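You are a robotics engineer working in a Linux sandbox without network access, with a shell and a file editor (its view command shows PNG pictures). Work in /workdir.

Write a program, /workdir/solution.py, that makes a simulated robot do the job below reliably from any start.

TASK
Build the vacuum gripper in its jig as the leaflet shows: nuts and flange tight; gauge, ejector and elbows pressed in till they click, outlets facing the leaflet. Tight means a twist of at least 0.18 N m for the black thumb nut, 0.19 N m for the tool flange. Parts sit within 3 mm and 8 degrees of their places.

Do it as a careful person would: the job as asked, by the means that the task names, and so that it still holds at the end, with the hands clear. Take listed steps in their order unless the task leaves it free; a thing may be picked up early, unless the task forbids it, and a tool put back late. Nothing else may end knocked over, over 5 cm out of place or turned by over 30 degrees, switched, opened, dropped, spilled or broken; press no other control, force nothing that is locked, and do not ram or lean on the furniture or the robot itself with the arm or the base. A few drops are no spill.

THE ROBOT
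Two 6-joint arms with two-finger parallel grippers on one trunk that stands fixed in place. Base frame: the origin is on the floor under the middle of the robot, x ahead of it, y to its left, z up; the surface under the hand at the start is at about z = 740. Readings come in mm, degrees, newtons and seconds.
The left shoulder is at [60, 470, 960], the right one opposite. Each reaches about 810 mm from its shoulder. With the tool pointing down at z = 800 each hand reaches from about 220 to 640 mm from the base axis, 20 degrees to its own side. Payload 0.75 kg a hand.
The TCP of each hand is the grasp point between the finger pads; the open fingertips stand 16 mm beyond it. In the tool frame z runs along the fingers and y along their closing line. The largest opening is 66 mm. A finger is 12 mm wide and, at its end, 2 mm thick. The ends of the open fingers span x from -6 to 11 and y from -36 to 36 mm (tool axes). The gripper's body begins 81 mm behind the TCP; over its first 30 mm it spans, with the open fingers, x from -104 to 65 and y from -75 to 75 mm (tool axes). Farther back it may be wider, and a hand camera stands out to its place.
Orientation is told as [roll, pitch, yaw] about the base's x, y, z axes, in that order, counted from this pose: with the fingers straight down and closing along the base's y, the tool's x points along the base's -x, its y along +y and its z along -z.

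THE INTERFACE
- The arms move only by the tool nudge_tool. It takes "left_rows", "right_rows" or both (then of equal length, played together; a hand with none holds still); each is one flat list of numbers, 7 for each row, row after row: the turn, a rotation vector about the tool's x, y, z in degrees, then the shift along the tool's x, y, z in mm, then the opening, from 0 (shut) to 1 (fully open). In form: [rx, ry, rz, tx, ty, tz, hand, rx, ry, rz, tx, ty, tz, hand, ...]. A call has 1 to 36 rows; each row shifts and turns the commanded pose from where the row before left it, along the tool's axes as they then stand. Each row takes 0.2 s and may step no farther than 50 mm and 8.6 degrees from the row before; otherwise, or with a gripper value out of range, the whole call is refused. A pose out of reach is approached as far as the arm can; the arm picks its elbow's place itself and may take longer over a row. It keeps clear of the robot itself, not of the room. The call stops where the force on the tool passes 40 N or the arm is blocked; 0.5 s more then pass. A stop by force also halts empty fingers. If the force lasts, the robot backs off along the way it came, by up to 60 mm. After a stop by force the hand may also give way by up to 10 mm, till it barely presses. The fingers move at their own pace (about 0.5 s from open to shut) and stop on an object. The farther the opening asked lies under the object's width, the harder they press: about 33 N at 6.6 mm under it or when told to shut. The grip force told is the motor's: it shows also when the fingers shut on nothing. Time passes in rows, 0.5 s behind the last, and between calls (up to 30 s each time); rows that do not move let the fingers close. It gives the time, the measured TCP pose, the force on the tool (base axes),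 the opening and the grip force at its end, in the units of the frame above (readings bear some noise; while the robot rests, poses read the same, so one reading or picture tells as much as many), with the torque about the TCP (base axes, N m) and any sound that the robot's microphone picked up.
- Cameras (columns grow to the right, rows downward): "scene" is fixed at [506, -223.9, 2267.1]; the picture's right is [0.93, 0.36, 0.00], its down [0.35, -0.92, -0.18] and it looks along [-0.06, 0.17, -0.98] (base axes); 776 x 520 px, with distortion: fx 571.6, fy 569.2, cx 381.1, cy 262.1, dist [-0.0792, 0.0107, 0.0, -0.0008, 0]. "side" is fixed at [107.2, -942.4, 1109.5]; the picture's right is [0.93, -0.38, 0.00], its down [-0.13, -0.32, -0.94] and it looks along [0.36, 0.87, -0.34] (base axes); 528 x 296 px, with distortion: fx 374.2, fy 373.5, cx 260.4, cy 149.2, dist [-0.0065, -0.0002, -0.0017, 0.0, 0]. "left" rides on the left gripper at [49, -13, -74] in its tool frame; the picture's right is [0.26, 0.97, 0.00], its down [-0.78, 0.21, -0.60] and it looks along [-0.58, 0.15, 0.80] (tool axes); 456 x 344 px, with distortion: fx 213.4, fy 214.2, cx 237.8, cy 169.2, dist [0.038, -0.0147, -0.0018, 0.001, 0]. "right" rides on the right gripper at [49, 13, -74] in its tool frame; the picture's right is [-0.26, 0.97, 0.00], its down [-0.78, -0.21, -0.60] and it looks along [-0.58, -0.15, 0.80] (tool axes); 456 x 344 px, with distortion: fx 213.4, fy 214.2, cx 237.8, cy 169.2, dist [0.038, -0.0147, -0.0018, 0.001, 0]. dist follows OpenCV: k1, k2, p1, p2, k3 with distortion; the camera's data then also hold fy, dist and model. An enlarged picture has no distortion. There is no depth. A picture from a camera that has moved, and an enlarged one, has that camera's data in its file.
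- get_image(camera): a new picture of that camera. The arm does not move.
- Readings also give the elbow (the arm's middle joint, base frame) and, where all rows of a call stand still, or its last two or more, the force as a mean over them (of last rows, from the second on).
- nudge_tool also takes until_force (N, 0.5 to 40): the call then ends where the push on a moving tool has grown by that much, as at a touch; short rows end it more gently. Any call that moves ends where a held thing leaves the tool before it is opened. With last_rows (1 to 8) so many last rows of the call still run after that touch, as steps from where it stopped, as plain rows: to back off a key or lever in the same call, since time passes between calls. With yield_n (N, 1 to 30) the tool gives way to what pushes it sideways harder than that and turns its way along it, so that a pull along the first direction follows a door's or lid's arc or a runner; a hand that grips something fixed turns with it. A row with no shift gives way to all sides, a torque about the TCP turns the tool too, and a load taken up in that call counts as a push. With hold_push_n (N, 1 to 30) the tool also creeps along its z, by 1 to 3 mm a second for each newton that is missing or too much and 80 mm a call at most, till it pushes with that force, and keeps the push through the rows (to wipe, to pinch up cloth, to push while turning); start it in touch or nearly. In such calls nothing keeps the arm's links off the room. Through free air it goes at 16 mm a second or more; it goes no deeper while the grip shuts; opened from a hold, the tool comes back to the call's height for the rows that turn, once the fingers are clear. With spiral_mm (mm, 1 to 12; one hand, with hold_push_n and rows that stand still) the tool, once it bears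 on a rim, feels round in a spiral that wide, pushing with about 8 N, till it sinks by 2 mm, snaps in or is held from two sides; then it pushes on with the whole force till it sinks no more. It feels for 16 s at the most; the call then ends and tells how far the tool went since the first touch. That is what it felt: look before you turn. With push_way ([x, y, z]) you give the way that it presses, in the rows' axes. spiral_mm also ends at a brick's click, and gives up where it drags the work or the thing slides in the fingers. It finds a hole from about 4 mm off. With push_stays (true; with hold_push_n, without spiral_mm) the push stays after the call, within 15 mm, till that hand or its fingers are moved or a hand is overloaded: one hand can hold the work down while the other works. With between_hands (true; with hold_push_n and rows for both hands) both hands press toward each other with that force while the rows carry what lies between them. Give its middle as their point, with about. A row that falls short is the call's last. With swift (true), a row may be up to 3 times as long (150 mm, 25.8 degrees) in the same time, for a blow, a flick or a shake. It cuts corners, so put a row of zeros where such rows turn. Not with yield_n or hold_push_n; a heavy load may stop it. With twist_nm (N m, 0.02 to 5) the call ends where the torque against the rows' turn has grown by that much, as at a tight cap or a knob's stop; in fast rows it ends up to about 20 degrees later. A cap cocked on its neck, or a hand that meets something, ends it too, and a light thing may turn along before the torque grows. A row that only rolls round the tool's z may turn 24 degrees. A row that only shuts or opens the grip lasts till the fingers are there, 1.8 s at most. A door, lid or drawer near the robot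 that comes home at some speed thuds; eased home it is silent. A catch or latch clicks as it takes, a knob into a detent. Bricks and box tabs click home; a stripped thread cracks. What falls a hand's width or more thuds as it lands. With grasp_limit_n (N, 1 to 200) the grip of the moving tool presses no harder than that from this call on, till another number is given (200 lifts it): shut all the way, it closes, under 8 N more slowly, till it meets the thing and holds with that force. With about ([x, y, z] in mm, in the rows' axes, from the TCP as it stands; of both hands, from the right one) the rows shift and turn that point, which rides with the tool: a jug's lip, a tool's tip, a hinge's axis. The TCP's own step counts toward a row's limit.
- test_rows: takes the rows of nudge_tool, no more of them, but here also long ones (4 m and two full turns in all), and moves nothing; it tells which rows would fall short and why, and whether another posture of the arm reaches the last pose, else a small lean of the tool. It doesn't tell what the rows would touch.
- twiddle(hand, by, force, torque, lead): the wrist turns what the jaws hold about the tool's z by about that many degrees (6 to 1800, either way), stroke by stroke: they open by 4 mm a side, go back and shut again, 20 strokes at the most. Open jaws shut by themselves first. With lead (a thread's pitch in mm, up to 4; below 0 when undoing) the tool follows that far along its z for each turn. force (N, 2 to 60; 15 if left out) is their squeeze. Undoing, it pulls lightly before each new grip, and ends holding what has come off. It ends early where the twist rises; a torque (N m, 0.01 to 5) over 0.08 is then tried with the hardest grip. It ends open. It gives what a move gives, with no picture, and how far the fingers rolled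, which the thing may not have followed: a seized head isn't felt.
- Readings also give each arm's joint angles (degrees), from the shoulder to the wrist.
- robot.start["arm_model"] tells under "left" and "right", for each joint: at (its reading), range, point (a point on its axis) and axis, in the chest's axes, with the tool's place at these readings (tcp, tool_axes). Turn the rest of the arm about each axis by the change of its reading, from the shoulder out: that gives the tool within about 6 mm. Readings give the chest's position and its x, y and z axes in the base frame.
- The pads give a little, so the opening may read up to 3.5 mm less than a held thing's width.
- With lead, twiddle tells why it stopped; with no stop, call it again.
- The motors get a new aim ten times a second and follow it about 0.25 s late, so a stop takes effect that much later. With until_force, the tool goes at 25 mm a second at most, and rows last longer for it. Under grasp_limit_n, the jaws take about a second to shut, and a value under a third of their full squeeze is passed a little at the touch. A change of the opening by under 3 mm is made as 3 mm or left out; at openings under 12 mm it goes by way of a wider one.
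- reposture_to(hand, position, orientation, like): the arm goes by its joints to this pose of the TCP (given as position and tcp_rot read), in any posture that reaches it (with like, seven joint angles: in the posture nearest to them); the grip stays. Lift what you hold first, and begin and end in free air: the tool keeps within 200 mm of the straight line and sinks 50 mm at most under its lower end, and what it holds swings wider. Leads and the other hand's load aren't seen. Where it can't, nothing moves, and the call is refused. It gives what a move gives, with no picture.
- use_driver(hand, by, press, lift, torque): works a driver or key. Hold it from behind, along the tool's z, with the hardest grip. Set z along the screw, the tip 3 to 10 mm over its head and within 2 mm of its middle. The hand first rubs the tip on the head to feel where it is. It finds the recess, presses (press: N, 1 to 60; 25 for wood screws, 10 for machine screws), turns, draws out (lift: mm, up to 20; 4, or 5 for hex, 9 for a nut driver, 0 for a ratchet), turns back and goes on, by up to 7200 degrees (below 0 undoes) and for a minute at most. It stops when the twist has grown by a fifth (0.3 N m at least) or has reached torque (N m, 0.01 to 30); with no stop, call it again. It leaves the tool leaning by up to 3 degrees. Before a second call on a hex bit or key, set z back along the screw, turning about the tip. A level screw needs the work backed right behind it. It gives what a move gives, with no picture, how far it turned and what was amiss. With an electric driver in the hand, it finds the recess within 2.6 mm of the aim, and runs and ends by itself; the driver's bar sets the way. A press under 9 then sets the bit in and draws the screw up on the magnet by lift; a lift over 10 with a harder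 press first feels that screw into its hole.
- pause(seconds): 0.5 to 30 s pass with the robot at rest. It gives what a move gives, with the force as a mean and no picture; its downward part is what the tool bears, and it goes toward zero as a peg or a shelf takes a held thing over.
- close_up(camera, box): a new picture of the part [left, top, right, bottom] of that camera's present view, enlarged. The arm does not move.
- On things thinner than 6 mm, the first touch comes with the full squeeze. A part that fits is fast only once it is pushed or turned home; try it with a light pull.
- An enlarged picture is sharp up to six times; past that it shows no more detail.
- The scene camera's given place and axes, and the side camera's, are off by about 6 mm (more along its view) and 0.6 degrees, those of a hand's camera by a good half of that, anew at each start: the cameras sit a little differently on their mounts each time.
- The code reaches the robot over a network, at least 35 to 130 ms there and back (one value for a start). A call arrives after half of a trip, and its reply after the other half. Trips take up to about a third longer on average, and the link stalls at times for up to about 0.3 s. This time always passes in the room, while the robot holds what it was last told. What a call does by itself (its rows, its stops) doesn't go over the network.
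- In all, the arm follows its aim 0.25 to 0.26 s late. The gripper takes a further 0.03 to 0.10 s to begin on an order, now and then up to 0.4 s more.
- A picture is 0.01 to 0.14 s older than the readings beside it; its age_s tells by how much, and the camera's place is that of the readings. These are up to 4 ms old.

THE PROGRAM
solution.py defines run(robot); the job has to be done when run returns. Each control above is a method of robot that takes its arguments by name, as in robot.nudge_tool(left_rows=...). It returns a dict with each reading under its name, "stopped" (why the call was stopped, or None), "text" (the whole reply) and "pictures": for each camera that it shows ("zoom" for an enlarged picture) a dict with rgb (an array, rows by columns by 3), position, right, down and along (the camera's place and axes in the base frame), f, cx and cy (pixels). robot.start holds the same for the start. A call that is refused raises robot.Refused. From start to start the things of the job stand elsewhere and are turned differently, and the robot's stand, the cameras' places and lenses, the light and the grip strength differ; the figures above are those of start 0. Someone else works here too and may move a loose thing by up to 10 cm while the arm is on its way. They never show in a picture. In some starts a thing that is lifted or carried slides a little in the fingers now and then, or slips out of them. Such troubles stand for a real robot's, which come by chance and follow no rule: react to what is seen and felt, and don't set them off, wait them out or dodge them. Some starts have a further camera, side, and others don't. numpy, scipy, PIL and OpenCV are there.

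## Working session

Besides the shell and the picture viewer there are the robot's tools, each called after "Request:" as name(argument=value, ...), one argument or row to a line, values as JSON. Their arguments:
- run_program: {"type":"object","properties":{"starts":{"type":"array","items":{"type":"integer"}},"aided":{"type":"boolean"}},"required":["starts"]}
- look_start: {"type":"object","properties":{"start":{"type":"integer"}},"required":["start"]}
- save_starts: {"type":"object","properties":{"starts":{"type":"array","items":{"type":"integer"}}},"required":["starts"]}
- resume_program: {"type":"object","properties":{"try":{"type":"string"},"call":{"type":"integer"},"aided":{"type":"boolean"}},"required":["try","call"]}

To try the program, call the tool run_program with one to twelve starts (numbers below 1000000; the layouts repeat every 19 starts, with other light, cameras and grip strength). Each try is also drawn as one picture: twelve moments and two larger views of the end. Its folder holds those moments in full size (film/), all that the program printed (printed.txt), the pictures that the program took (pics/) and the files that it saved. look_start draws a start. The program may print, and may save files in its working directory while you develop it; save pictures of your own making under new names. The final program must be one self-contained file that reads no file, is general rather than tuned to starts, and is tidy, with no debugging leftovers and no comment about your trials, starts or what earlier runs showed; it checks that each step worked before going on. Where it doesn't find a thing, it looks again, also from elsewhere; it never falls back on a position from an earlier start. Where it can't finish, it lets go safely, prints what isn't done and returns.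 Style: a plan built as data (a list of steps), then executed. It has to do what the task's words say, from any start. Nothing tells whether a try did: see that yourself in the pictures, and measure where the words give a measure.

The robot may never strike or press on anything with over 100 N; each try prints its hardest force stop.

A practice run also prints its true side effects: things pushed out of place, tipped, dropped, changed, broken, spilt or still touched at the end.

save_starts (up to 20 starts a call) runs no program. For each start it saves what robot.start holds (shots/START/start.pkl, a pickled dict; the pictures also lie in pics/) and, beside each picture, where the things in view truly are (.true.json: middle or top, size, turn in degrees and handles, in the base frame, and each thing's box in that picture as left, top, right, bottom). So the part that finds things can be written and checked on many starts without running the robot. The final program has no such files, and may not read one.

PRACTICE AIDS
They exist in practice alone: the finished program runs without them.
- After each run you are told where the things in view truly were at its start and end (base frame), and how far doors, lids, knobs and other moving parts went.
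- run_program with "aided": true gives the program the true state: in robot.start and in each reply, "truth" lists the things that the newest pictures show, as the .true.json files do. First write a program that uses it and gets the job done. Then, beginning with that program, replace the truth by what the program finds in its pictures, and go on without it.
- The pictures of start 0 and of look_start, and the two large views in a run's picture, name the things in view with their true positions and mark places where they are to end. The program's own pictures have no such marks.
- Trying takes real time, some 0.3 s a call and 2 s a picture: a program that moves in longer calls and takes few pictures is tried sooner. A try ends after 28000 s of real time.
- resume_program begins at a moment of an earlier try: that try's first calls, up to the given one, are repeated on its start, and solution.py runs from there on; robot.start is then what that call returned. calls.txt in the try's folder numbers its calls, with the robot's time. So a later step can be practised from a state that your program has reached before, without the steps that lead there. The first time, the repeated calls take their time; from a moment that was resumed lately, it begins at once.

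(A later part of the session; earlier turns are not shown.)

```bash
cd /workdir; cat src/c_vision.py src/d_survey.py
```

```text
# ---------------------------------------------------------------------------- pictures

def tone(rgb):
    """Brightness and two colour differences."""
    mix = np.array([[1 / 3, 1.2, -0.6], [1 / 3, -1.2, -0.6], [1 / 3, 0.0, 1.2]], np.float32)
    return np.asarray(rgb, np.float32) @ mix


class View:
    """A picture and the camera that took it."""

    def __init__(self, rgb, T, focal, centre, distortion=(0, 0, 0, 0, 0)):
        self.rgb, self.T = rgb, T
        self.focal, self.centre = np.array(focal, float), np.array(centre, float)
        self.distortion = np.array(distortion, float)
        self.size = np.array(rgb.shape[1::-1])
        self.tones = None

    @classmethod
    def of(cls, picture):
        axes = np.array([picture['right'], picture['down'], picture['along']], float).T
        T = pose(Rotation.from_matrix(axes).as_matrix(), picture['position'] - BENCH)
        return cls(picture['rgb'], T, (picture['f'], picture.get('fy', picture['f'])),
                   (picture['cx'], picture['cy']), picture.get('dist', np.zeros(5)))

    @property
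    def eye(self):
        return self.T[:3, 3]

    def project(self, points):
        local = (np.asarray(points, float) - self.eye) @ self.T[:3, :3]
        x, y = (local[..., i] / np.maximum(local[..., 2], 1.0) for i in (0, 1))
        k1, k2, p1, p2, k3 = self.distortion
        r = np.minimum(x * x + y * y, 2.5)
        gain = 1 + r * (k1 + r * (k2 + r * k3))
        bent = np.stack([x * gain + 2 * p1 * x * y + p2 * (r + 2 * x * x),
                         y * gain + 2 * p2 * x * y + p1 * (r + 2 * y * y)], -1)
        return bent * self.focal + self.centre

    def rays(self, pixels):
        flat = (np.asarray(pixels, float).reshape(-1, 2) - self.centre) / self.focal
        if self.distortion.any() and len(flat):
            flat = cv2.undistortPoints(flat[:, None], np.eye(3), self.distortion)[:, 0]
        return unit(np.c_[flat, np.ones(len(flat))] @ self.T[:3, :3].T)

    def on_plane(self, pixels, height=0.0):
        rays = self.rays(pixels)
        return self.eye + rays * (height - self.eye[2]) / np.minimum(rays[:, 2:], -1e-3)

    def scale(self, point):
        """Pixels for each mm at that point."""
        return self.focal[0] / max((point - self.eye) @ self.T[:3, 2], 20.0)

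    def holds(self, pixels, margin=3):
        return ((pixels > margin) & (pixels < self.size - 1 - margin)).all(-1)

    def balance(self, bench_colour):
        """Scales the colours so that the bench top gets its reference colour."""
        self.gain = np.float32(np.array(BEIGE) / np.maximum(bench_colour, 20))
        self.tones = cv2.GaussianBlur(tone(self.rgb * self.gain), (0, 0), 0.7)

    def expect(self, colours):
        """The tones that these colours take in this picture."""
        return tone(np.minimum(colours, 255 * self.gain))

    def sample(self, pixels, image=None):
        grid = np.asarray(pixels, np.float32).reshape(len(pixels), -1, 2)
        image = self.tones if image is None else image
        values = cv2.remap(image, grid[..., 0], grid[..., 1], cv2.INTER_LINEAR, borderMode=cv2.BORDER_REPLICATE)
        return values.reshape(pixels.shape[:-1] + (3,))


def cast(eye, rays, things):
    """For each ray: how far it goes, the colour it meets and the index of that thing (-1: the bench)."""
    depth = np.where(rays[:, 2] < -1e-3, -eye[2] / np.minimum(rays[:, 2], -1e-3), 1e6)
    colour = np.tile(np.array(BEIGE, float), (len(rays), 1))
    owner = np.full(len(rays), -1)
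    for index, thing in enumerate(things):
        origin, ways = carry(inverse(thing.T), eye), rays @ thing.T[:3, :3]
        offsets = thing.shape.centres - origin
        near = (ways @ offsets.T > 0) & ((offsets ** 2).sum(1) - (ways @ offsets.T) ** 2 < thing.shape.radii ** 2)
        for k in np.flatnonzero(near.any(0)):
            solid, chosen = thing.shape.solids[k], np.flatnonzero(near[:, k])
            slope = ways[chosen] @ solid.normals.T
            reach = (solid.offsets - solid.normals @ origin) / np.where(abs(slope) < 1e-9, 1e-9, slope)
            entries = np.where(slope < 0, reach, -np.inf)
            entry = entries.max(1)
            hit = (entry > 0) & (entry < np.where(slope >= 0, reach, np.inf).min(1)) & (entry < depth[chosen])
            upward = solid.normals[entries[hit].argmax(1)] @ thing.T[2, :3]
            chosen = chosen[hit]
            depth[chosen], owner[chosen] = entry[hit], index
            colour[chosen] = solid.side + (solid.top - solid.side) * np.maximum(upward, -0.3)[:, None]
    return depth, colour, owner


@dataclass
class Outline:
    """Points on the visible edges of a thing (in its frame), with their normals and contrasts in a picture."""
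    points: np.ndarray
    pixels: np.ndarray
    normals: np.ndarray
    contrasts: np.ndarray


def outline(view, thing, others, most=400):
    shape = thing.shape
    eye = carry(inverse(thing.T), view.eye)
    facing = ((eye - shape.edge_ends[:, :1]) * shape.edge_normals).sum(-1) > 0
    ends = shape.edge_ends[(facing[:, 0] != facing[:, 1]) | (facing.all(1) & shape.edge_sharp)]
    tips = view.project(carry(thing.T, ends))
    lengths = norm(ends[:, 1] - ends[:, 0]) * (view.holds(tips, -view.size[0]).any(1))
    total = np.r_[0, np.cumsum(lengths)]
    count = int(np.clip(total[-1] * view.scale(thing.T[:3, 3]) / 2.5, 20, most))
    along = (np.arange(count) + 0.5) / count * total[-1]
    which = np.clip(np.searchsorted(total, along) - 1, 0, len(ends) - 1)
    ways = unit(ends[which, 1] - ends[which, 0])
    points = ends[which, 0] + ways * (along - total[which])[:, None]
    placed = carry(thing.T, points)
    pixels = view.project(placed)
    normals = unit(view.project(carry(thing.T, points + 0.05 * ways)) - pixels)[:, ::-1] * [1, -1]
    keep = view.holds(pixels)
    points, placed, pixels, normals = points[keep], placed[keep], pixels[keep], normals[keep]
    sides = np.r_[pixels + 1.2 * normals, pixels - 1.2 * normals, pixels]
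    depth, colour, _ = cast(view.eye, view.rays(sides), [thing, *others])
    ahead, behind, _ = np.split(view.expect(colour), 3)
    beyond = (depth - np.tile(norm(placed - view.eye), 3)).reshape(3, -1)
    leeway = 3 + 4 / view.scale(thing.middle)
    keep = (beyond[2] > -0.8) & (beyond[:2].min(0) > -leeway) & (norm(ahead - behind) > 22)
    return Outline(points[keep], pixels[keep], normals[keep], (ahead - behind)[keep])


def match_edges(view, line, reach):
    """Searches along each normal for the expected contrast; gives the offsets and which were found."""
    spacing = max(0.5, reach / 10)
    steps = np.arange(-np.ceil(reach / spacing) - 2, np.ceil(reach / spacing) + 3) * spacing
    strip = view.sample(line.pixels[:, None] + steps[:, None] * line.normals[:, None])
    rise = (strip[:, 2:] - strip[:, :-2]) / (2 * spacing)
    slope = (rise * unit(line.contrasts)[:, None]).sum(-1)
    before, here, after = slope[:, :-2], slope[:, 1:-1], slope[:, 2:]
    steps, enough = steps[2:-2], 1.5 + 0.03 * norm(line.contrasts)[:, None]
    peaks = (here >= before) & (here > after) & (here > enough) & (here > 0.4 * norm(rise[:, 1:-1]))
    merit = peaks * np.minimum(here, 5 * enough) * np.exp(-(steps / reach) ** 2)
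    pick = np.arange(len(merit)), merit.argmax(1)
    bend = np.minimum(before[pick] - 2 * here[pick] + after[pick], -1e-6)
    offsets = steps[pick[1]] + spacing * np.clip(0.5 * (before[pick] - after[pick]) / bend, -1, 1)
    return offsets, merit[pick] > 0


def slide_outline(view, line, reach):
    """The shift, up to reach pixels, that lays an outline best on the picture's edges. Hue counts more than shade."""
    spacing, stress = max(1.0, reach / 16), np.float32([0.45, 1, 1])
    blurred = cv2.GaussianBlur(view.tones, (0, 0), 0.7 * spacing) * stress
    steps = np.arange(-reach, reach + 0.1, spacing)
    shifts = np.stack(np.meshgrid(steps, steps), -1).reshape(-1, 2)
    few = slice(None, None, len(line.pixels) // 150 + 1)
    spots, across = line.pixels[few, None] + shifts, spacing * line.normals[few, None]
    rise = view.sample(spots + across, blurred) - view.sample(spots - across, blurred)
    agree = (rise * unit(line.contrasts[few] * stress)[:, None]).sum(-1) / (norm(rise) + 10)
    merit = (agree * view.holds(spots)).mean(0) * (1 - 0.08 * (norm(shifts) / reach) ** 2)
    return shifts[merit.argmax()], merit.max()


@dataclass
class Fit:
    """A measured pose, the share of the outline that was found and the information about its twist."""
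    T: np.ndarray
    share: float = 0.0
    count: int = 0
    information: np.ndarray = None


def track(views, thing, others, spread, frame=None, search=0.0, reach=2.5):
    """Fits the pose of a thing to its edges in the pictures.

    spread tells how far it may be off, as a twist in frame (at its middle, with the world's axes,
    unless given). search is how far to look for it first, reach how far to look for each edge.
    """
    frame = shift(*thing.middle) if frame is None else frame
    spread, local = np.array(spread, float), inverse(frame) @ thing.T
    placed = lambda twist: frame @ from_twist(twist) @ local
    twist, fit = np.zeros(6), Fit(thing.T)
    for stage in ([search] if search else []) + [reach, 0.6 * reach, 0.4 * reach, 0.0, 0.0]:
        rough = bool(search) and stage == search
        search, moved, data, count = 0.0, thing.at(placed(twist)), [], 0
        for view in views:
            line = outline(view, moved, others)
            if len(line.points) < 8:
                continue
            window = max(max(stage, 0.7) * view.scale(moved.middle), 2.0)
            if rough:
                offsets = line.normals @ slide_outline(view, line, window)[0]
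                found, window = np.ones(len(offsets), bool), 4.0
            else:
                offsets, found = match_edges(view, line, window)
            count += len(found)
            data.append((view, line.points[found], line.normals[found],
                         (line.pixels * line.normals).sum(1)[found] + offsets[found], np.full(found.sum(), window)))
        if sum(len(item[1]) for item in data) < 8:
            return Fit(thing.T)
        windows = np.concatenate([item[4] for item in data])

        def misfit(twist):
            T = placed(twist)
            return np.concatenate([(view.project(carry(T, points)) * normals).sum(1) - aims
                                   for view, points, normals, aims, _ in data])

        errors = misfit(twist)
        slopes = np.stack([misfit(twist + 0.01 * e) - errors for e in np.eye(6)], 1) / 0.01
        step = np.zeros(6)
        for width in (1.0, 0.5, 0.3, 0.25):
            weights = 1 / (1 + ((errors + slopes @ step) / (width * windows)) ** 2) / (0.25 * windows) ** 2
            weights *= min(1.0, 40 / len(weights))
            information = slopes.T @ (slopes * weights[:, None])
            step = -np.linalg.solve(information + np.diag(spread ** -2), slopes.T @ (weights * errors) + twist / spread ** 2)
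        twist = twist + step
        fit = Fit(placed(twist), (abs(errors + slopes @ step) < 0.6 * windows).sum() / count, count, information)
    return fit

# ---------------------------------------------------------------------------- the map from the scene camera

AREA = (150.0, 950.0), (-740.0, 740.0)
GRAIN = 0.7


def overhead(eye, rgb=None):
    """A view straight down from that place that covers the working area."""
    (near, far), (right, left) = AREA
    if rgb is None:
        rgb = np.zeros((int((far - near) / GRAIN), int((left - right) / GRAIN), 3), np.uint8)
    axes = np.array([[0, -1, 0], [-1, 0, 0], [0, 0, -1]])
    return View(rgb, pose(axes, eye), [eye[2] / GRAIN] * 2, ((left - eye[1]) / GRAIN, (far - eye[0]) / GRAIN))


def stitch(tiles):
    """Joins enlarged pictures of one camera into an overhead view."""
    view = overhead(tiles[0].eye)
    total, weights = np.zeros(view.rgb.shape, np.float32), np.zeros(view.rgb.shape[:2], np.float32)
    for tile in tiles:
        corners = np.array([[0, 0], [1, 0], [1, 1], [0, 1]]) * (tile.size - 1)
        warp = cv2.getPerspectiveTransform(np.float32(corners), np.float32(view.project(tile.on_plane(corners))))
        ramps = [np.minimum(np.arange(n), np.arange(n)[::-1]) for n in tile.size]
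        weight = cv2.warpPerspective(np.float32(np.minimum(ramps[0], ramps[1][:, None])), warp, view.size)
        total += cv2.warpPerspective(tile.rgb, warp, view.size) * weight[..., None]
        weights += weight
    view.rgb = np.uint8(total / np.maximum(weights, 1e-3)[..., None] + 0.5)
    middle = view.sample(view.project([(x, y, 0) for x in range(280, 680, 10) for y in range(-560, 560, 10)]), view.rgb)
    view.balance(np.median(middle[middle.any(1)], 0))
    return view


def scan(robot):
    """Takes enlarged scene pictures over the whole working area and joins them."""
    scene = View.of(robot.start['pictures']['scene'])
    grid = [(x, y, 0) for x in np.linspace(*AREA[0], 30) for y in np.linspace(*AREA[1], 50)]
    pixels = scene.project(grid)
    pixels = pixels[scene.holds(pixels, 0)]
    size = scene.size / np.clip(1 / (GRAIN * scene.scale(np.array([450.0, 0, 0]))), 2, 6)
    low, high = np.maximum(pixels.min(0) - 4, 0), np.minimum(pixels.max(0) + 4, scene.size)
    starts = [np.linspace(a, b - s, int(np.ceil((b - a - s) / (0.92 * s))) + 1) for a, b, s in zip(low, high, size)]
    tiles = []
    for corner in itertools.product(*starts):
        if (abs(pixels - corner - size / 2) < size / 2).all(1).any():
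            window = [float(value) for value in (*corner, *(corner + size))]
            tiles.append(View.of(robot.close_up(camera='scene', box=window)['pictures']['zoom']))
    return stitch(tiles)


def blanked(view, things):
    """The view, blacked out where it shows these things."""
    grid = np.stack(np.meshgrid(*(np.arange(2, n, 4) for n in view.size)), -1)
    covered = cv2.dilate(np.uint8(render(view, things, grid)[1] >= 0), np.ones((5, 5)))
    view.rgb = view.rgb * (cv2.resize(covered, view.size, interpolation=cv2.INTER_NEAREST) == 0)[..., None]
    return view


def render(view, things, pixels):
    _, colour, owner = cast(view.eye, view.rays(pixels), things)
    return view.expect(colour).reshape(pixels.shape[:2] + (3,)), owner.reshape(pixels.shape[:2])


def find_large(view, kind, yaws, known, centre=(480, 0)):
    """Finds a large flat thing anywhere in an overhead view by its whole look."""
    step, shape = 5, SHAPES[kind]
    image = cv2.resize(view.tones, None, fx=1 / step, fy=1 / step, interpolation=cv2.INTER_AREA)
    for thing in known:
        covered = cv2.convexHull(np.int32(view.project(carry(thing.T, thing.shape.corners)) / step))
        cv2.fillConvexPoly(image, covered, tone(BEIGE).tolist())
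    image = np.clip(image - tone(BEIGE), -70, 70)
    margin, found = 40, []
    image = cv2.copyMakeBorder(image, *[margin] * 4, cv2.BORDER_CONSTANT)
    for yaw in yaws:
        thing = Thing(kind, shape, shift(*centre) @ turn('z', yaw))
        corners = view.project(carry(thing.T, shape.corners))
        low, high = corners.min(0) - 4 * step, corners.max(0) + 4 * step
        grid = np.stack(np.meshgrid(*(np.arange(a, b, step / 2) for a, b in zip(low, high))), -1)
        look = cv2.resize(render(view, [thing], grid)[0], None, fx=0.5, fy=0.5, interpolation=cv2.INTER_AREA)
        look = np.clip(look - tone(BEIGE), -70, 70)
        mask = cv2.dilate(np.float32(norm(look) > 5), np.ones((7, 7)))
        product = cv2.matchTemplate(image, look, cv2.TM_CCORR)
        power = cv2.matchTemplate((image ** 2).sum(-1), mask, cv2.TM_CCORR) + 100 * mask.sum()
        _, likeness, _, corner = cv2.minMaxLoc(product / np.sqrt(power * (look ** 2).sum()))
        moved = (np.array(corner) - margin + 0.25) * step - low
        way = np.diff(view.on_plane([low, low + moved], shape.middle[2]), axis=0)[0]
        found.append((likeness, thing.at(shift(*way) @ thing.T)))
    fits = []
    for _, thing in sorted(found, key=lambda item: -item[0])[:3]:
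        fits.append(track([view], thing, known, (10, 10, 0.01, 0.01, 0.01, 5), reach=12))
        fits[-1] = track([view], thing.at(fits[-1].T), known, (3, 3, 0.01, 0.01, 0.01, 2))
    best = max(fits, key=lambda fit: fit.share * fit.count)
    return Thing(kind, shape, best.T), best


def find_bar(view, known):
    """Finds the bar and tells its ends apart by the two coloured rings."""
    bar, fit = find_large(view, 'bar', range(0, 360, 4), known)
    rings = [view.sample(view.project(carry(bar.T @ shift(0, y, 20), drum(20, (0, 0.1), BLUE).corners)))[:, 2].mean()
             for y in (90, -90)]
    return bar.at(bar.T @ turn('z', 0 if rings[0] > rings[1] else 180)), fit


# Each colour, with the most glare that is expected on it.
PALETTE = {BEIGE: 0.0, BLACK: 0.45, DARK: 0.3, GREY: 0.3, LIGHT: 0.2, WHITE: 0.2, METAL: 0.2, GREEN: 0.35,
           BLUE: 0.3, ORANGE: 0.5, BRASS: 0.7, NAVY: 0.2, BROWN: 0.3}
# In glare, little but its bolt holes shows of the flange from afar.
DRILLED = Shape(*SHAPES['flange'].solids, *(spot(5.6, 52, BLACK, at) for at in itertools.product((-12.4, 12.4), repeat=2)))


def find_bench(bare):
    """The mask of the bench top, from that of its bare patches."""
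    rim = max(cv2.findContours(bare, cv2.RETR_EXTERNAL, cv2.CHAIN_APPROX_SIMPLE)[0], key=cv2.contourArea)
    bench = cv2.fillConvexPoly(np.zeros(bare.shape, np.uint8), cv2.convexHull(rim), 1)
    bench[int(np.median([np.flatnonzero(column)[-1] for column in bare.T if column.any()])):] = 0
    return cv2.erode(bench, np.ones((5, 5))) > 0


class Survey:
    """Explains an overhead view, thing by thing. costs tells for each colour how badly it fits each pixel."""

    def __init__(self, view, bench=None):
        self.view = view
        small = cv2.resize(view.rgb, None, fx=0.5, fy=0.5, interpolation=cv2.INTER_AREA)
        seen = cv2.erode(np.uint8(small.max(-1) > 0), np.ones((5, 5))) > 0
        ratios = small * view.gain / BEIGE
        bare = (np.ptp(ratios, axis=-1) < 0.11 * ratios.mean(-1)) & (abs(ratios.mean(-1) - 0.9) < 0.35)
        bare = cv2.morphologyEx(np.uint8(bare), cv2.MORPH_OPEN, np.ones((11, 11)))
        self.bench = (find_bench(bare) if bench is None else bench) & seen
        light = cv2.blur(ratios.mean(-1) * bare, (91, 91)) + 1e-3
        light /= cv2.blur(np.float32(bare), (91, 91)) + 1e-3
        levels = np.minimum(small * view.gain / light[..., None] // 5, 63).astype(int)
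        levels, index = np.unique(levels.reshape(-1, 3) @ [4096, 64, 1], return_inverse=True)
        tones = tone(np.stack([levels // 4096, levels // 64 % 64, levels % 64], -1) * 5 + 2.5) * [0.6, 1, 1]
        self.costs = {}
        for colour, most in PALETTE.items():
            least, shades = np.full(len(levels), 30.0), np.arange(0.45, 1.21 if np.ptp(colour) > 100 else 1.06, 0.05)
            for shade, glare in itertools.product(shades, np.linspace(0, most, 10)):
                look = view.expect(shade * np.array(colour) + 255 * glare) * [0.6, 1, 1]
                least = np.minimum(least, norm(tones - look) + 15 * glare + 12 * abs(shade - 1))
            self.costs[colour] = np.float32(least[index].reshape(bare.shape))
        self.unexplained = self.costs[BEIGE] * self.bench
        self.things = []

    def paint(self, thing, corner=(0, 0), size=None):
        """For each colour of a thing, a mask of where it shows."""
        colours = list({solid.colour: 0 for solid in thing.shape.solids})
        canvas = np.zeros(self.bench.shape if size is None else size[::-1], np.uint8)
        for solid in sorted(thing.shape.solids, key=lambda solid: carry(thing.T, solid.corners)[:, 2].max()):
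            pixels = (self.view.project(carry(thing.T, solid.corners)) - 0.5) / 2 - corner
            cv2.fillConvexPoly(canvas, cv2.convexHull(np.int32(16 * pixels + 0.5)), 1 + colours.index(solid.colour), shift=4)
        return {colour: canvas == 1 + k for k, colour in enumerate(colours)}

    def accept(self, thing, margin=3):
        """Adds a thing; its pixels are explained from now on."""
        self.things.append(thing)
        for colour, mask in self.paint(thing).items():
            mask = cv2.dilate(np.uint8(mask), np.ones((margin, margin))) > 0
            self.unexplained[mask] = np.minimum(self.unexplained, self.costs[colour] * (thing.kind != 'leaflet'))[mask]

    def find_leaflet(self):
        """The wedge that covers the most of what is not bench, beyond the work."""
        foreign = cv2.morphologyEx(np.uint8(self.unexplained > 20), cv2.MORPH_CLOSE, np.ones((5, 5)))
        merit = cv2.resize(np.float32(foreign - 0.5) * self.bench, None, fx=0.25, fy=0.25, interpolation=cv2.INTER_AREA)
        margin, best = 60, (-np.inf, None)
        merit = cv2.copyMakeBorder(merit, *[margin] * 4, cv2.BORDER_CONSTANT)
        place = np.array([700.0, 0.0, 0.0])
        for yaws in (range(-45, 46, 5), range(-45, 46), range(-45, 46)):
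            best = -np.inf, None
            for yaw in yaws:
                leaflet = Thing('leaflet', SHAPES['leaflet'], shift(*place) @ turn('z', yaw))
                pixels = self.view.project(carry(leaflet.T, leaflet.shape.corners)) / 8
                low = pixels.min(0)
                wedge = cv2.fillConvexPoly(np.zeros(np.int32(np.ptp(pixels, axis=0))[::-1] + 2, np.float32),
                                           cv2.convexHull(np.int32(pixels - low + 0.5)), 1)
                _, covered, _, corner = cv2.minMaxLoc(cv2.matchTemplate(merit, wedge, cv2.TM_CCORR))
                way = np.diff(self.view.on_plane([8 * low, 8 * (np.array(corner) - margin + 0.5)]), axis=0)[0]
                best = max(best, (covered, leaflet.at(shift(*way) @ leaflet.T)), key=lambda item: item[0])
            place = best[1].T[:3, 3]
        return best[1]

    def match(self, thing, reach):
        """Slides a thing by up to reach pixels to where it explains the most; gives that gain and the thing there."""
        pixels = (self.view.project(carry(thing.T, thing.shape.corners)) - 0.5) / 2
        corner = np.int32(pixels.min(0)) - 1
        size = np.int32(pixels.max(0)) + 2 - corner
        centre = [float(value) for value in corner + (size - 1) / 2]
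        window = lambda image: cv2.getRectSubPix(image, (size + 2 * reach).tolist(), centre)
        gain = sum(cv2.matchTemplate(window(self.unexplained) - window(self.costs[colour]), np.float32(mask), cv2.TM_CCORR)
                   for colour, mask in self.paint(thing, corner, size).items())
        _, best, _, at = cv2.minMaxLoc(gain)
        way = np.diff(self.view.on_plane([2 * corner, 2 * (corner + at - reach)], thing.middle[2]), axis=0)[0]
        return best, thing.at(shift(*way) @ thing.T)

    def candidates(self, kind, count):
        """The likeliest poses for parts of a kind."""
        shape, fold = (DRILLED, 4) if kind == 'flange' else (SHAPES[kind], FOLDS[kind])
        masks, found = self.paint(Thing(kind, shape, shift(450) @ RESTS[kind][0])), []
        hints = sum(np.sqrt(mask.sum()) * cv2.GaussianBlur(np.maximum(self.unexplained - self.costs[colour] - 4, 0), (0, 0), 7)
                    for colour, mask in masks.items())
        for _ in range(count + 4):
            pixel = cv2.minMaxLoc(hints)[3]
            cv2.circle(hints, pixel, 20, 0, -1)
            place = self.view.on_plane([2 * np.array(pixel)], 15)[0] * [1, 1, 0]
            for rest in RESTS[kind]:
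                tried = [self.match(Thing(kind, shape, shift(*place) @ turn('z', yaw) @ rest), 16)
                         for yaw in range(0, 360 // fold if abs(rest[2, 2]) > 0.99 else 360, 15)]
                found += [thing for gain, thing in sorted(tried, key=lambda item: -item[0])[:2] if gain > 0]
        return found

    def find_parts(self, wanted):
        """Finds up to so many parts of each kind, the plainest first."""
        pool, wanted = [], dict(wanted)
        for kind, count in wanted.items():
            for thing in self.candidates(kind, count) if count else []:
                fit = track([self.view], thing, self.things, (2, 2, 0.01, 0.01, 0.01, 6), search=5, reach=3)
                usual = abs(thing.T[2, 2] - RESTS[kind][0][2, 2]) < 0.1
                if fit.share > 0.35:
                    pool.append((fit.share * (1.0 if usual else 0.85), thing.at(fit.T)))
        found = []
        while pool:
            merits = [share ** 2 * (self.match(thing, 1)[0] + 500 * share) for share, thing in pool]
            if max(merits) < 300:
                break
            share, part = pool[int(np.argmax(merits))]
            self.accept(part)
            part.shape = SHAPES[part.kind]
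            found.append(part)
            wanted[part.kind] -= 1
            pool = [item for item in pool if wanted[item[1].kind] and norm(item[1].middle[:2] - part.middle[:2]) > 17]
        return found + (self.find_parts(wanted) if found else [])


def bedded(part, plates):
    """The part as it comes to rest, tipped if need be, on the bench and on these flat things."""
    dots = np.vstack([np.linspace(a, b, int(norm(b - a) / 2.5) + 2) for a, b in part.shape.edge_ends])
    tips = np.array(list(itertools.product(range(-40, 41, 4), repeat=2)))
    centre = carry(part.T, part.shape.skin.mean(0))
    poses = shift(*centre) @ turn('x', tips[:, 0]) @ turn('y', tips[:, 1]) @ shift(*-centre) @ part.T
    points = np.array([carry(T, dots) for T in poses])
    lifts = -points[..., 2]
    for plate in plates:
        *half, height = plate.shape.solids[0].corners.max(0)
        lifts = np.where((abs(carry(inverse(plate.T), points)[..., :2]) < half).all(-1), height - points[..., 2], lifts)
    best = (lifts.max(1) + 0.02 * norm(tips)).argmin()
    return shift(z=lifts[best].max()) @ poses[best]


def gap_between(thing, others, limit):
    points = carry(thing.T, thing.shape.skin)
    return clearance(points, np.zeros(len(points)), others, limit)


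def is_round(thing):
    """Whether a turn about the vertical leaves the thing alike."""
    return FOLDS.get(thing.kind) == 24 and abs(thing.T[2, 2]) > 0.9
```

```bash
cd /workdir; cat src/e_arm.py
```

```text
# ---------------------------------------------------------------------------- the arms

UPPER_ARM, FOREARM, TOOL = 305.8, 300.0, 200.0
JOINT_RANGE = np.array([[-100, -60, 17, -115, 14, -165], [100, 80, 150, 115, 121, 165]])
PLAY = np.array([0.28, 0.8, 0.25, 0.08, 0.05, 0.2])
SAG = np.array([0.0, 0.5, 0.3, 0.0, 0.3, 0.0])
STIFFNESS = np.array([43.0, 265.0, 227.0, 10.4, 37.0, 10.4])  # N m for each radian
OPEN = 66.0
ROWS_AT_ONCE = 32


def forward(q):
    """The tool's pose from the shoulder; q may be a stack of joint angles."""
    q = np.moveaxis(q, -1, 0)
    return (turn('z', q[0]) @ turn('y', q[1]) @ shift(z=UPPER_ARM) @ turn('y', q[2]) @ shift(z=FOREARM)
            @ turn('z', q[3]) @ turn('y', q[4]) @ turn('z', q[5]) @ shift(z=TOOL))


def backward(T):
    """The joint angles for a pose from the shoulder. Out of reach, the elbow angle is negative."""
    x, y, z = np.moveaxis(T[..., :3, 3] - TOOL * T[..., :3, 2], -1, 0)
    cosine = (x * x + y * y + z * z - UPPER_ARM ** 2 - FOREARM ** 2) / (2 * UPPER_ARM * FOREARM)
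    elbow = np.arccos(np.clip(cosine, -1, 1))
    shoulder = np.arctan2(np.hypot(x, y), z) - np.arctan2(FOREARM * np.sin(elbow), UPPER_ARM + FOREARM * np.cos(elbow))
    swing, shoulder, elbow = np.degrees([np.arctan2(y, x), shoulder, elbow])
    M = turn('y', -shoulder - elbow) @ turn('z', -swing) @ T
    wrist = np.degrees([np.arctan2(M[..., 1, 2], M[..., 0, 2]), np.arccos(np.clip(M[..., 2, 2], -1, 1)),
                        np.arctan2(M[..., 2, 1], -M[..., 2, 0])])
    return np.stack([swing, shoulder, np.where(cosine > 1, -90.0, elbow), *wrist], -1)


def strain(q):
    """Zero for an easy posture, growing toward the joints' limits and infinite beyond them."""
    room = np.minimum(q - JOINT_RANGE[0], JOINT_RANGE[1] - q)
    cost = (np.clip(1 - room / np.array([15, 5, 28, 40, 18, 30]), 0, 1) ** 2).sum(-1)
    return np.where(room.min(-1) < 0, np.inf, cost)


class Arm:
    """One arm. Its joints have offsets, found by calibration, and play, taken up by leading the command."""

    def __init__(self, robot, side):
        self.robot, self.side, self.sign = robot, side, 1 if side == 'left' else -1
        self.shoulder = np.add(robot.start['arm_model'][side]['point'][1], robot.start['chest position']) - BENCH
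        self.clicked = False
        self.read(robot.start)
        self.lens = View.of(robot.start['pictures'][side])
        self.errors, self.sightings = np.zeros(17), []
        self.told_mount = inverse(self.hand) @ self.lens.T
        self.bench_colour = np.array(BEIGE)
        self.lead, self.excess, self.opening = np.zeros(6), np.zeros(6), OPEN
        self.load, self.mishaps = None, []

    def read(self, reply):
        self.reply = reply
        rotation = Rotation.from_euler('xyz', reply[f'{self.side}_tcp_rot'], degrees=True).as_matrix()
        self.q = backward(pose(rotation, reply[f'{self.side}_position'] - BENCH - self.shoulder) @ DOWN)
        self.width, self.force, self.moment = (reply[f'{self.side}_{name}'] for name in ('width', 'force', 'moment'))
        self.clicked |= any('snap' in line or 'click' in line for line in reply['text'].splitlines() if 'heard' in line)

    def place_of(self, q, errors=None):
        """Where the hand truly is at these joint readings."""
        errors = self.errors if errors is None else errors
        return shift(*self.shoulder + errors[6:9]) @ forward(q + errors[:6] + self.droop(q, errors))

    def joints_for(self, T):
        q = backward(shift(*-self.shoulder - self.errors[6:9]) @ T) - self.errors[:6]
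        return q - self.droop(q, self.errors)

    @staticmethod
    def droop(q, errors):
        """The bend of shoulder and elbow under the arm's own weight."""
        upper, fore = np.sin(np.radians(q[..., 1])), np.sin(np.radians(q[..., 1] + q[..., 2]))
        return np.stack([0 * upper, errors[15] * (upper + 0.6 * fore), errors[16] * fore, *[0 * upper] * 3], -1)

    @property
    def hand(self):
        return self.place_of(self.q)

    @property
    def mount(self):
        return self.told_mount @ from_twist(self.errors[9:15])

    # ------------------------------------------------------------------------ moving

    @staticmethod
    def rows_for(commands, opening):
        """The rows between these commanded joint angles; a step that is too long for one row is split."""
        poses, rows = forward(np.array(commands) - SAG), []
        for step in inverse(poses[:-1]) @ poses[1:]:
            twist = to_twist(step)
            count = int(max(norm(twist[:3]) / 49.0, norm(twist[3:]) / 8.5)) + 1
            for k in range(count):
                part = to_twist(inverse(from_twist(twist * k / count)) @ from_twist(twist * (k + 1) / count))
                rows += [*part[3:], *part[:3], np.clip(opening / OPEN, 0, 1)]
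        return [float(value) for value in rows]

    def send(self, commands, **options):
        self.read(self.robot.nudge_tool(**{f'{self.side}_rows': self.rows_for(commands, self.opening)}, **options))
        self.lead = commands[-1] - self.q

    def check_reach(self, path):
        if min(q[2] for q in path) < min(self.q[2], 4):
            raise Trouble('out of reach')

    def follow(self, path, opening=None, **options):
        """Plays a list of joint readings, one to a row; tells whether it was stopped.

        What the joints fall short of, beyond their play, adds up in excess.
        """
        self.check_reach(path)
        self.opening = self.opening if opening is None else opening
        for first in range(0, len(path), ROWS_AT_ONCE):
            before, at, lead, way = self.q, self.q, self.lead, np.zeros(6)
            commands = [at + lead]
            for q in path[first:first + ROWS_AT_ONCE]:
                moving = abs(q - at) > 0.03
                way = np.where(moving, np.sign(q - at), way)
                lead = np.where(moving, way * np.maximum(way * lead, 0.7 * PLAY), lead)
                at = np.where(moving, q, at)
                commands.append(q + lead)
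            self.send(commands, **options)
            went = (way != 0) & (abs(self.q - before) > 0.15)
            lead = np.where(went, way * PLAY, np.clip(self.lead, -2 * PLAY, 2 * PLAY))
            self.lead, self.excess = lead, self.excess + self.lead - lead
            if self.reply['stopped']:
                self.excess = np.zeros(6)
                return True
        return False

    def bearing(self, point, push):
        """By how much the command has to lead for a point of the hand to push down with that force."""
        return -np.degrees(np.degrees(self.slopes(point)[2]) * push / 1000 / STIFFNESS)

    def bear_along(self, path, push, **options):
        """Follows a short path, pushing down on what is held; nothing adds up. Tells whether it was stopped."""
        self.check_reach(path)
        leads = PLAY * np.tanh(np.diff([self.q, *path], axis=0) / 0.05) + self.bearing(TIP, push)
        self.send([self.q + self.lead + self.excess, *(path + leads)], **options)
        self.lead, self.excess = SAG if self.reply['stopped'] else self.lead, np.zeros(6)
        return bool(self.reply['stopped'])

    def eased(self, path):
        """The path with more rows where a stretched elbow moves, as its friction then reads as a large force."""
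        pairs = zip([self.q, *path], path)
        return [q for a, b in pairs for q in np.linspace(a, b, int(abs(b[2] - a[2]) / max(a[2] / 31, 0.9) ** 3) + 2)[1:]]

    def move(self, path, opening=None):
        """Follows a path through free air."""
        stopped = self.follow(self.eased(path), opening)
        self.excess = np.zeros(6)
        if stopped:
            raise Trouble('the hand met something')

    def relax(self):
        """Takes back the push that has built up against something."""
        self.send(np.linspace(self.q + self.lead + self.excess, self.q, 4))
        self.lead, self.excess = np.zeros(6), np.zeros(6)

    def grip(self, opening):
        self.follow([self.q], opening)

    def spaced(self, start, goal, pace=32.0):
        """Rows for a move by the joints."""
        trail = forward(np.linspace(start, goal, 9))
        steps = np.array([to_twist(step) for step in inverse(trail[:-1]) @ trail[1:]])
        count = 8 * max(norm(steps[:, :3]).max() / pace, norm(steps[:, 3:]).max() / 5.5)
        return list(np.linspace(start, goal, int(count) + 2)[1:])

    def straight(self, goal, pace=12.0):
        """Rows for a straight move of the hand."""
        start = self.hand
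        step = to_twist(inverse(start) @ goal)
        count = int(max(norm(step[:3]) / pace, norm(step[3:]) / 5.0)) + 1
        return self.joints_for(np.array([between(start, goal, (k + 1) / count) for k in range(count)]))

    def miss(self, goal, point):
        hand = self.hand
        return np.r_[carry(goal, point) - carry(hand, point), to_twist(goal @ inverse(hand))[3:]]

    def slopes(self, point):
        """How a point of the hand shifts, and the hand turns, for each degree of each joint."""
        return np.array([self.miss(T, point) for T in self.place_of(self.q + 0.1 * np.eye(6))]).T / 0.1

    def correction(self, goal, point, weights):
        """Joint readings that bring a point of the hand to its goal, sparing joints that would have to reverse."""
        slopes, wanted = self.slopes(point) * weights[:, None], self.miss(goal, point) * weights
        damping = np.full(6, 0.02)
        for _ in range(3):
            change = np.linalg.solve(slopes.T @ slopes + np.diag(damping), slopes.T @ wanted)
            slack = np.maximum(0.7 * PLAY - np.sign(change) * self.lead, 0)
            damping = np.maximum(damping, 0.05 * slack / (abs(change) + 0.02) * (slopes ** 2).sum(0) * (slack > abs(change)))
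        return self.q + change

    def settle(self, goal, point=TIP, across=0.8, along=1.5, angle=1.2, tries=5):
        """Corrects until the point is within these bounds of its goal; tells whether it got there."""
        weights = 1 / np.array([across, across, along, angle, angle, angle])
        for attempt in range(tries + 1):
            miss = self.miss(goal, point) * weights
            if max(norm(miss[:2]), abs(miss[2]), norm(miss[3:])) < 1:
                return True
            if attempt < tries:
                self.follow(self.spaced(self.q, self.q + 0.8 * (self.correction(goal, point, weights) - self.q), 12.0))
        return False

    def lower(self, goal, point, pace=1.5, patience=6.0):
        """Lowers a point of the hand step by step, steering it over its goal, till it is there or sinks no more.

        Gives the height that is left.
        """
        weights, idle = 1 / np.array([0.5, 0.5, 1.0, 1.5, 1.5, 1.5]), 0.0
        height = lowest = -self.miss(goal, point)[2]
        while height > 0.4 and idle < (3 if self.force[2] > 9 else patience if self.force[2] > 5.5 else 3 * patience):
            step = min(pace, height + 0.5)
            aim = shift(z=height - step) @ between(shift(z=-height) @ self.hand, goal, 0.7)
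            if self.follow(self.spaced(self.q, self.correction(aim, point, weights), 12.0)):
                break
            height = -self.miss(goal, point)[2]
            lowest, idle = (height, 0.0) if height < lowest - 0.7 else (lowest, idle + step)
        return height

    def press(self, point, most=34.0, step=2.0):
        """Pushes a point of the hand straight down, harder and harder, till something clicks."""
        start, weights = self.hand, 1 / np.array([0.5, 0.5, 1.0, 1.5, 1.5, 1.5])
        self.lead, self.excess = self.lead + self.excess, np.zeros(6)
        for _ in range(int(1.6 * most / step)):
            slopes, miss = self.slopes(point), self.miss(start, point) * [1, 1, 0, 1, 1, 1]
            back = np.linalg.lstsq(slopes * weights[:, None], miss * weights, rcond=1e-3)[0]
            self.send([self.q + self.lead, self.q + self.lead + self.bearing(point, step) + back])
            if self.reply['stopped']:
                self.lead = np.zeros(6)
            if self.clicked or self.reply['stopped'] or self.force[2] > most or norm(miss[:2]) > 5:
                break
        self.relax()

    # ------------------------------------------------------------------------ keeping clear

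    @staticmethod
    def balls(hands, width, load=None):
        balls = gripper_balls(round(width))
        if load is not None:
            points = carry(load.T, load.shape.skin)
            balls = np.vstack([balls, np.c_[points, np.ones(len(points))]])
        centres = np.concatenate([carry(T, balls[:, :3]) for T in hands])
        return centres, np.tile(balls[:, 3], len(hands))

    def room(self, hands, width, things, load=None, limit=60.0):
        centres, radii = self.balls(hands, width, load)
        return clearance(centres, radii, things, min(limit, (centres[:, 2] - radii).min()))

    def body_room(self, postures, width):
        """The gap to the robot's body: the true one or the one that its controller reckons with, whichever is less."""
        hands = np.concatenate([shift(*-self.errors[6:9]) @ self.place_of(postures), self.place_of(postures - SAG, np.zeros(17))])
        hands = hands[hands[:, 0, 3] < 400]
        return clearance(*self.balls(hands, width), [BODY], 30.0) if len(hands) else 30.0

    def raised(self, q, height, radius=590.0):
        """The posture with hand and load that high at least and the wrist drawn in to that distance at most."""
        T = self.place_of(q)
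        T[2, 3] += max(0.0, height - self.balls([T], OPEN, self.load)[0][:, 2].min())
        wrist = T[:3, 3] - TOOL * T[:3, 2] - self.shoulder
        span = np.sqrt(max(radius ** 2 - wrist[2] ** 2, 1e4))
        T[:2, 3] -= wrist[:2] * max(0.0, 1 - span / norm(wrist[:2]))
        return self.joints_for(T).clip(*JOINT_RANGE)

    def travel(self, goal, things, opening=None):
        """Goes to a posture through free air, by the lowest way that keeps well clear, and slowly with the arm stretched."""
        if strain(goal) == np.inf:
            raise Trouble('out of reach')
        width, ends = max(self.width, opening or 0), np.array([self.q, goal])
        ends_room, ends_body = self.room(self.place_of(ends), width, things, self.load, 25.0), self.body_room(ends, width)
        routes = [[self.raised(self.q, *way), self.raised(goal, *way), goal]
                  for way in ((110, 590), (160, 590), (210, 580), (160, 480), (240, 480), (280, 420))]
        if norm(self.place_of(goal)[:3, 3] - self.hand[:3, 3]) < 90:
            routes.insert(0, [goal])
        options = []
        for route in routes:
            legs = [(a, b) for a, b in zip([self.q] + route, route) if abs(a - b).max() > 0.05] or [(goal, goal)]
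            trail = np.array([q for a, b in legs for q in self.spaced(a, b, 14.0)])
            hands = self.place_of(trail)
            apart = np.minimum(norm(hands[:, :3, 3] - self.hand[:3, 3]), norm(hands[:, :3, 3] - hands[-1, :3, 3]))
            needs = np.minimum(ends_room - 4 + 0.25 * apart, 30.0).round(-1).clip(ends_room - 4)
            rooms = {need: self.room(hands[needs == need], width, things, self.load) for need in set(needs)}
            off_body = self.body_room(trail, width) - min(ends_body, 20.0) + 2
            if min(rooms.values()) > min(ends_room - 10, 10) and off_body > -8:
                options.append((min(off_body, *(room - need for need, room in rooms.items())), legs))
                if options[-1][0] >= 0:
                    break
        if not options:
            raise Trouble('no clear way')
        legs = max(options, key=lambda option: option[0])[1]
        self.move([q for a, b in legs for q in self.spaced(a, b, 32.0 if min(a[2], b[2]) > 40 else 15.0)], opening)

    def tucked(self, swing):
        return self.joints_for(shift(*self.shoulder[:2]) @ turn('z', swing) @ shift(360, 0, 280) @ DOWN)

    def park(self):
        """Swings the arm out to its side, clear of the other arm and of the scene camera's view."""
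        if self.sign * self.q[0] < 80:
            way = [self.q, self.raised(self.q, 170), self.tucked(self.q[0]), self.tucked(88 * self.sign)]
            self.move([q for a, b in zip(way, way[1:]) for q in self.spaced(a, b, 38.0)])

    def wake(self):
        if self.sign * self.q[0] > 40:
            self.move(self.spaced(self.q, self.tucked(10 * self.sign), 42.0))

    # ------------------------------------------------------------------------ seeing

    def look(self, things, points=None):
        """A picture of the hand camera, enlarged round the points if any, placed by the calibration."""
        if points is None:
            picture = self.robot.get_image(camera=self.side)['pictures'][self.side]
        else:
            self.lens.T = self.hand @ self.mount
            pixels, size = self.lens.project(points).reshape(-1, 2), self.lens.size
            half = np.clip((np.ptp(pixels, axis=0) / size).max() * 0.55 + 0.03, 0.17, 0.5) * size
            middle = np.clip((pixels.min(0) + pixels.max(0)) / 2, half, size - half)
            window = [float(value) for value in (*(middle - half), *(middle + half))]
            picture = self.robot.close_up(camera=self.side, box=window)['pictures']['zoom']
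        view = View.of(picture)
        view.T, view.q, view.width = self.hand @ self.mount, self.q, self.width
        pixels = np.stack(np.meshgrid(*(np.linspace(5, n - 5, 30) for n in view.size)), -1).reshape(-1, 2)
        spots = view.on_plane(pixels)
        bare = cast(view.eye, view.rays(pixels), things)[2] < 0
        bare &= (abs(spots[:, 0] - 520) < 270) & (abs(spots[:, 1]) < 620)
        if bare.sum() > 25:
            colours = view.sample(pixels[bare], view.rgb)
            self.bench_colour = np.median(colours[colours.sum(1) >= np.percentile(colours.sum(1), 35)], 0)
        view.balance(self.bench_colour)
        return view

    # ------------------------------------------------------------------------ calibrating

    def viewpoints(self, jig, things, count):
        """Postures, as different as can be, from which the hand camera sees much of the jig."""
        random = np.random.default_rng(0).uniform(-1, 1, (6, 1500))
        aims = jig.T[:3, 3] + [-70, 110 * self.sign, 200] + random[:3].T * [130, 230, 45]
        hands = turn('z', 95 * random[3] - 40 * self.sign) @ turn('y', 28 * random[4]) @ turn('x', 25 * random[5]) @ DOWN
        hands[:, :3, 3] = aims
        marks = carry(jig.T, [(0, y, 20) for y in range(-180, 181, 30)])
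        choices = []
        for hand, q in zip(hands, self.joints_for(hands)):
            self.lens.T = hand @ self.mount
            pixels = self.lens.project(marks)
            seen = self.lens.holds(pixels, 25) & (pixels[:, 1] < 110 + 1.4 * np.maximum(70 - abs(pixels[:, 0] - 240), 0))
            if seen.sum() >= 6 and strain(q) < 0.7 and hand[0, 3] > 270 and self.room([hand], OPEN, things, limit=70) >= 60:
                choices.append((seen.sum() * self.lens.scale(marks[seen].mean(0)), q))
        if len(choices) < count:
            raise Trouble('no view of the jig')
        pool = np.array([q for _, q in sorted(choices, key=lambda item: -item[0])])
        chosen = [pool[0]]
        while len(chosen) < count:
            apart = norm((pool[:, None] - chosen) / [12, 20, 25, 25, 25, 60]).min(1)
            chosen.append(pool[apart.argmax()])
        ordered = [chosen.pop(0)]
        while chosen:
            ordered.append(chosen.pop(int(norm(np.array(chosen) - ordered[-1]).argmin())))
        return ordered

    def sight(self, view, jig, things):
        """Adds the camera's pose as the jig shows it, and fits the arm's errors to all such sightings."""
        unsure = len(self.sightings) < 3
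        view.T = self.place_of(view.q) @ self.mount
        others = things + [fingers(self.place_of(view.q), view.width)]
        fits = []
        for roll in (0, -3, 3, -6, 6) if unsure else (0,):
            guess = jig.at(view.T @ turn('z', roll) @ inverse(view.T) @ jig.T)
            fit = track([view], guess, others, (15, 15, 15, 5, 5, 3), view.T, search=60 if unsure else 25, reach=7)
            fits.append(track([view], jig.at(fit.T), others, (9, 9, 9, 3, 3, 3), view.T, reach=3))
        fit = max(fits, key=lambda fit: fit.share * fit.count)
        if fit.share > 0.55 and fit.count > 60:
            self.learn(view.q, jig.T @ inverse(fit.T) @ view.T, fit, 0.3, 0.05)
        return fit

    def sight_fingers(self, views):
        """Adds the camera's place on the hand as the fingertips show it."""
        hand, width = self.hand, views[0].width
        for view in views:
            view.T = hand @ self.mount
        fit = track(views, fingers(hand, width, 0, 1), [fingers(hand, width, 1)], (3, 3, 3, 0.4, 0.4, 0.4), views[0].T, reach=4)
        if fit.share > 0.5:
            self.learn(None, inverse(fit.T) @ views[0].T, fit, 0.15, 0.1)
        return fit

    def learn(self, q, seen, fit, blur, turn_blur):
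        """Fits the arm's errors to all sightings: joint offsets, shoulder place, camera mount and droop."""
        covariance = inverse(fit.information + 1e-4 * np.eye(6)) + np.diag([blur] * 3 + [turn_blur] * 3) ** 2
        self.sightings.append((q, seen, np.linalg.cholesky(inverse(covariance)).T))
        usual = np.array([2.5] * 6 + [12, 12, 6] + [4, 4, 6, 0.45, 0.45, 0.45] + [0.4, 0.4])

        def misfit(errors):
            mount = self.told_mount @ from_twist(errors[9:15])
            return np.concatenate([root @ to_twist(inverse(mount if q is None else self.place_of(q, errors) @ mount) @ seen)
                                   for q, seen, root in self.sightings] + [errors / usual])

        self.errors = least_squares(misfit, self.errors, loss='soft_l1', f_scale=2.0, x_scale=usual).x
```

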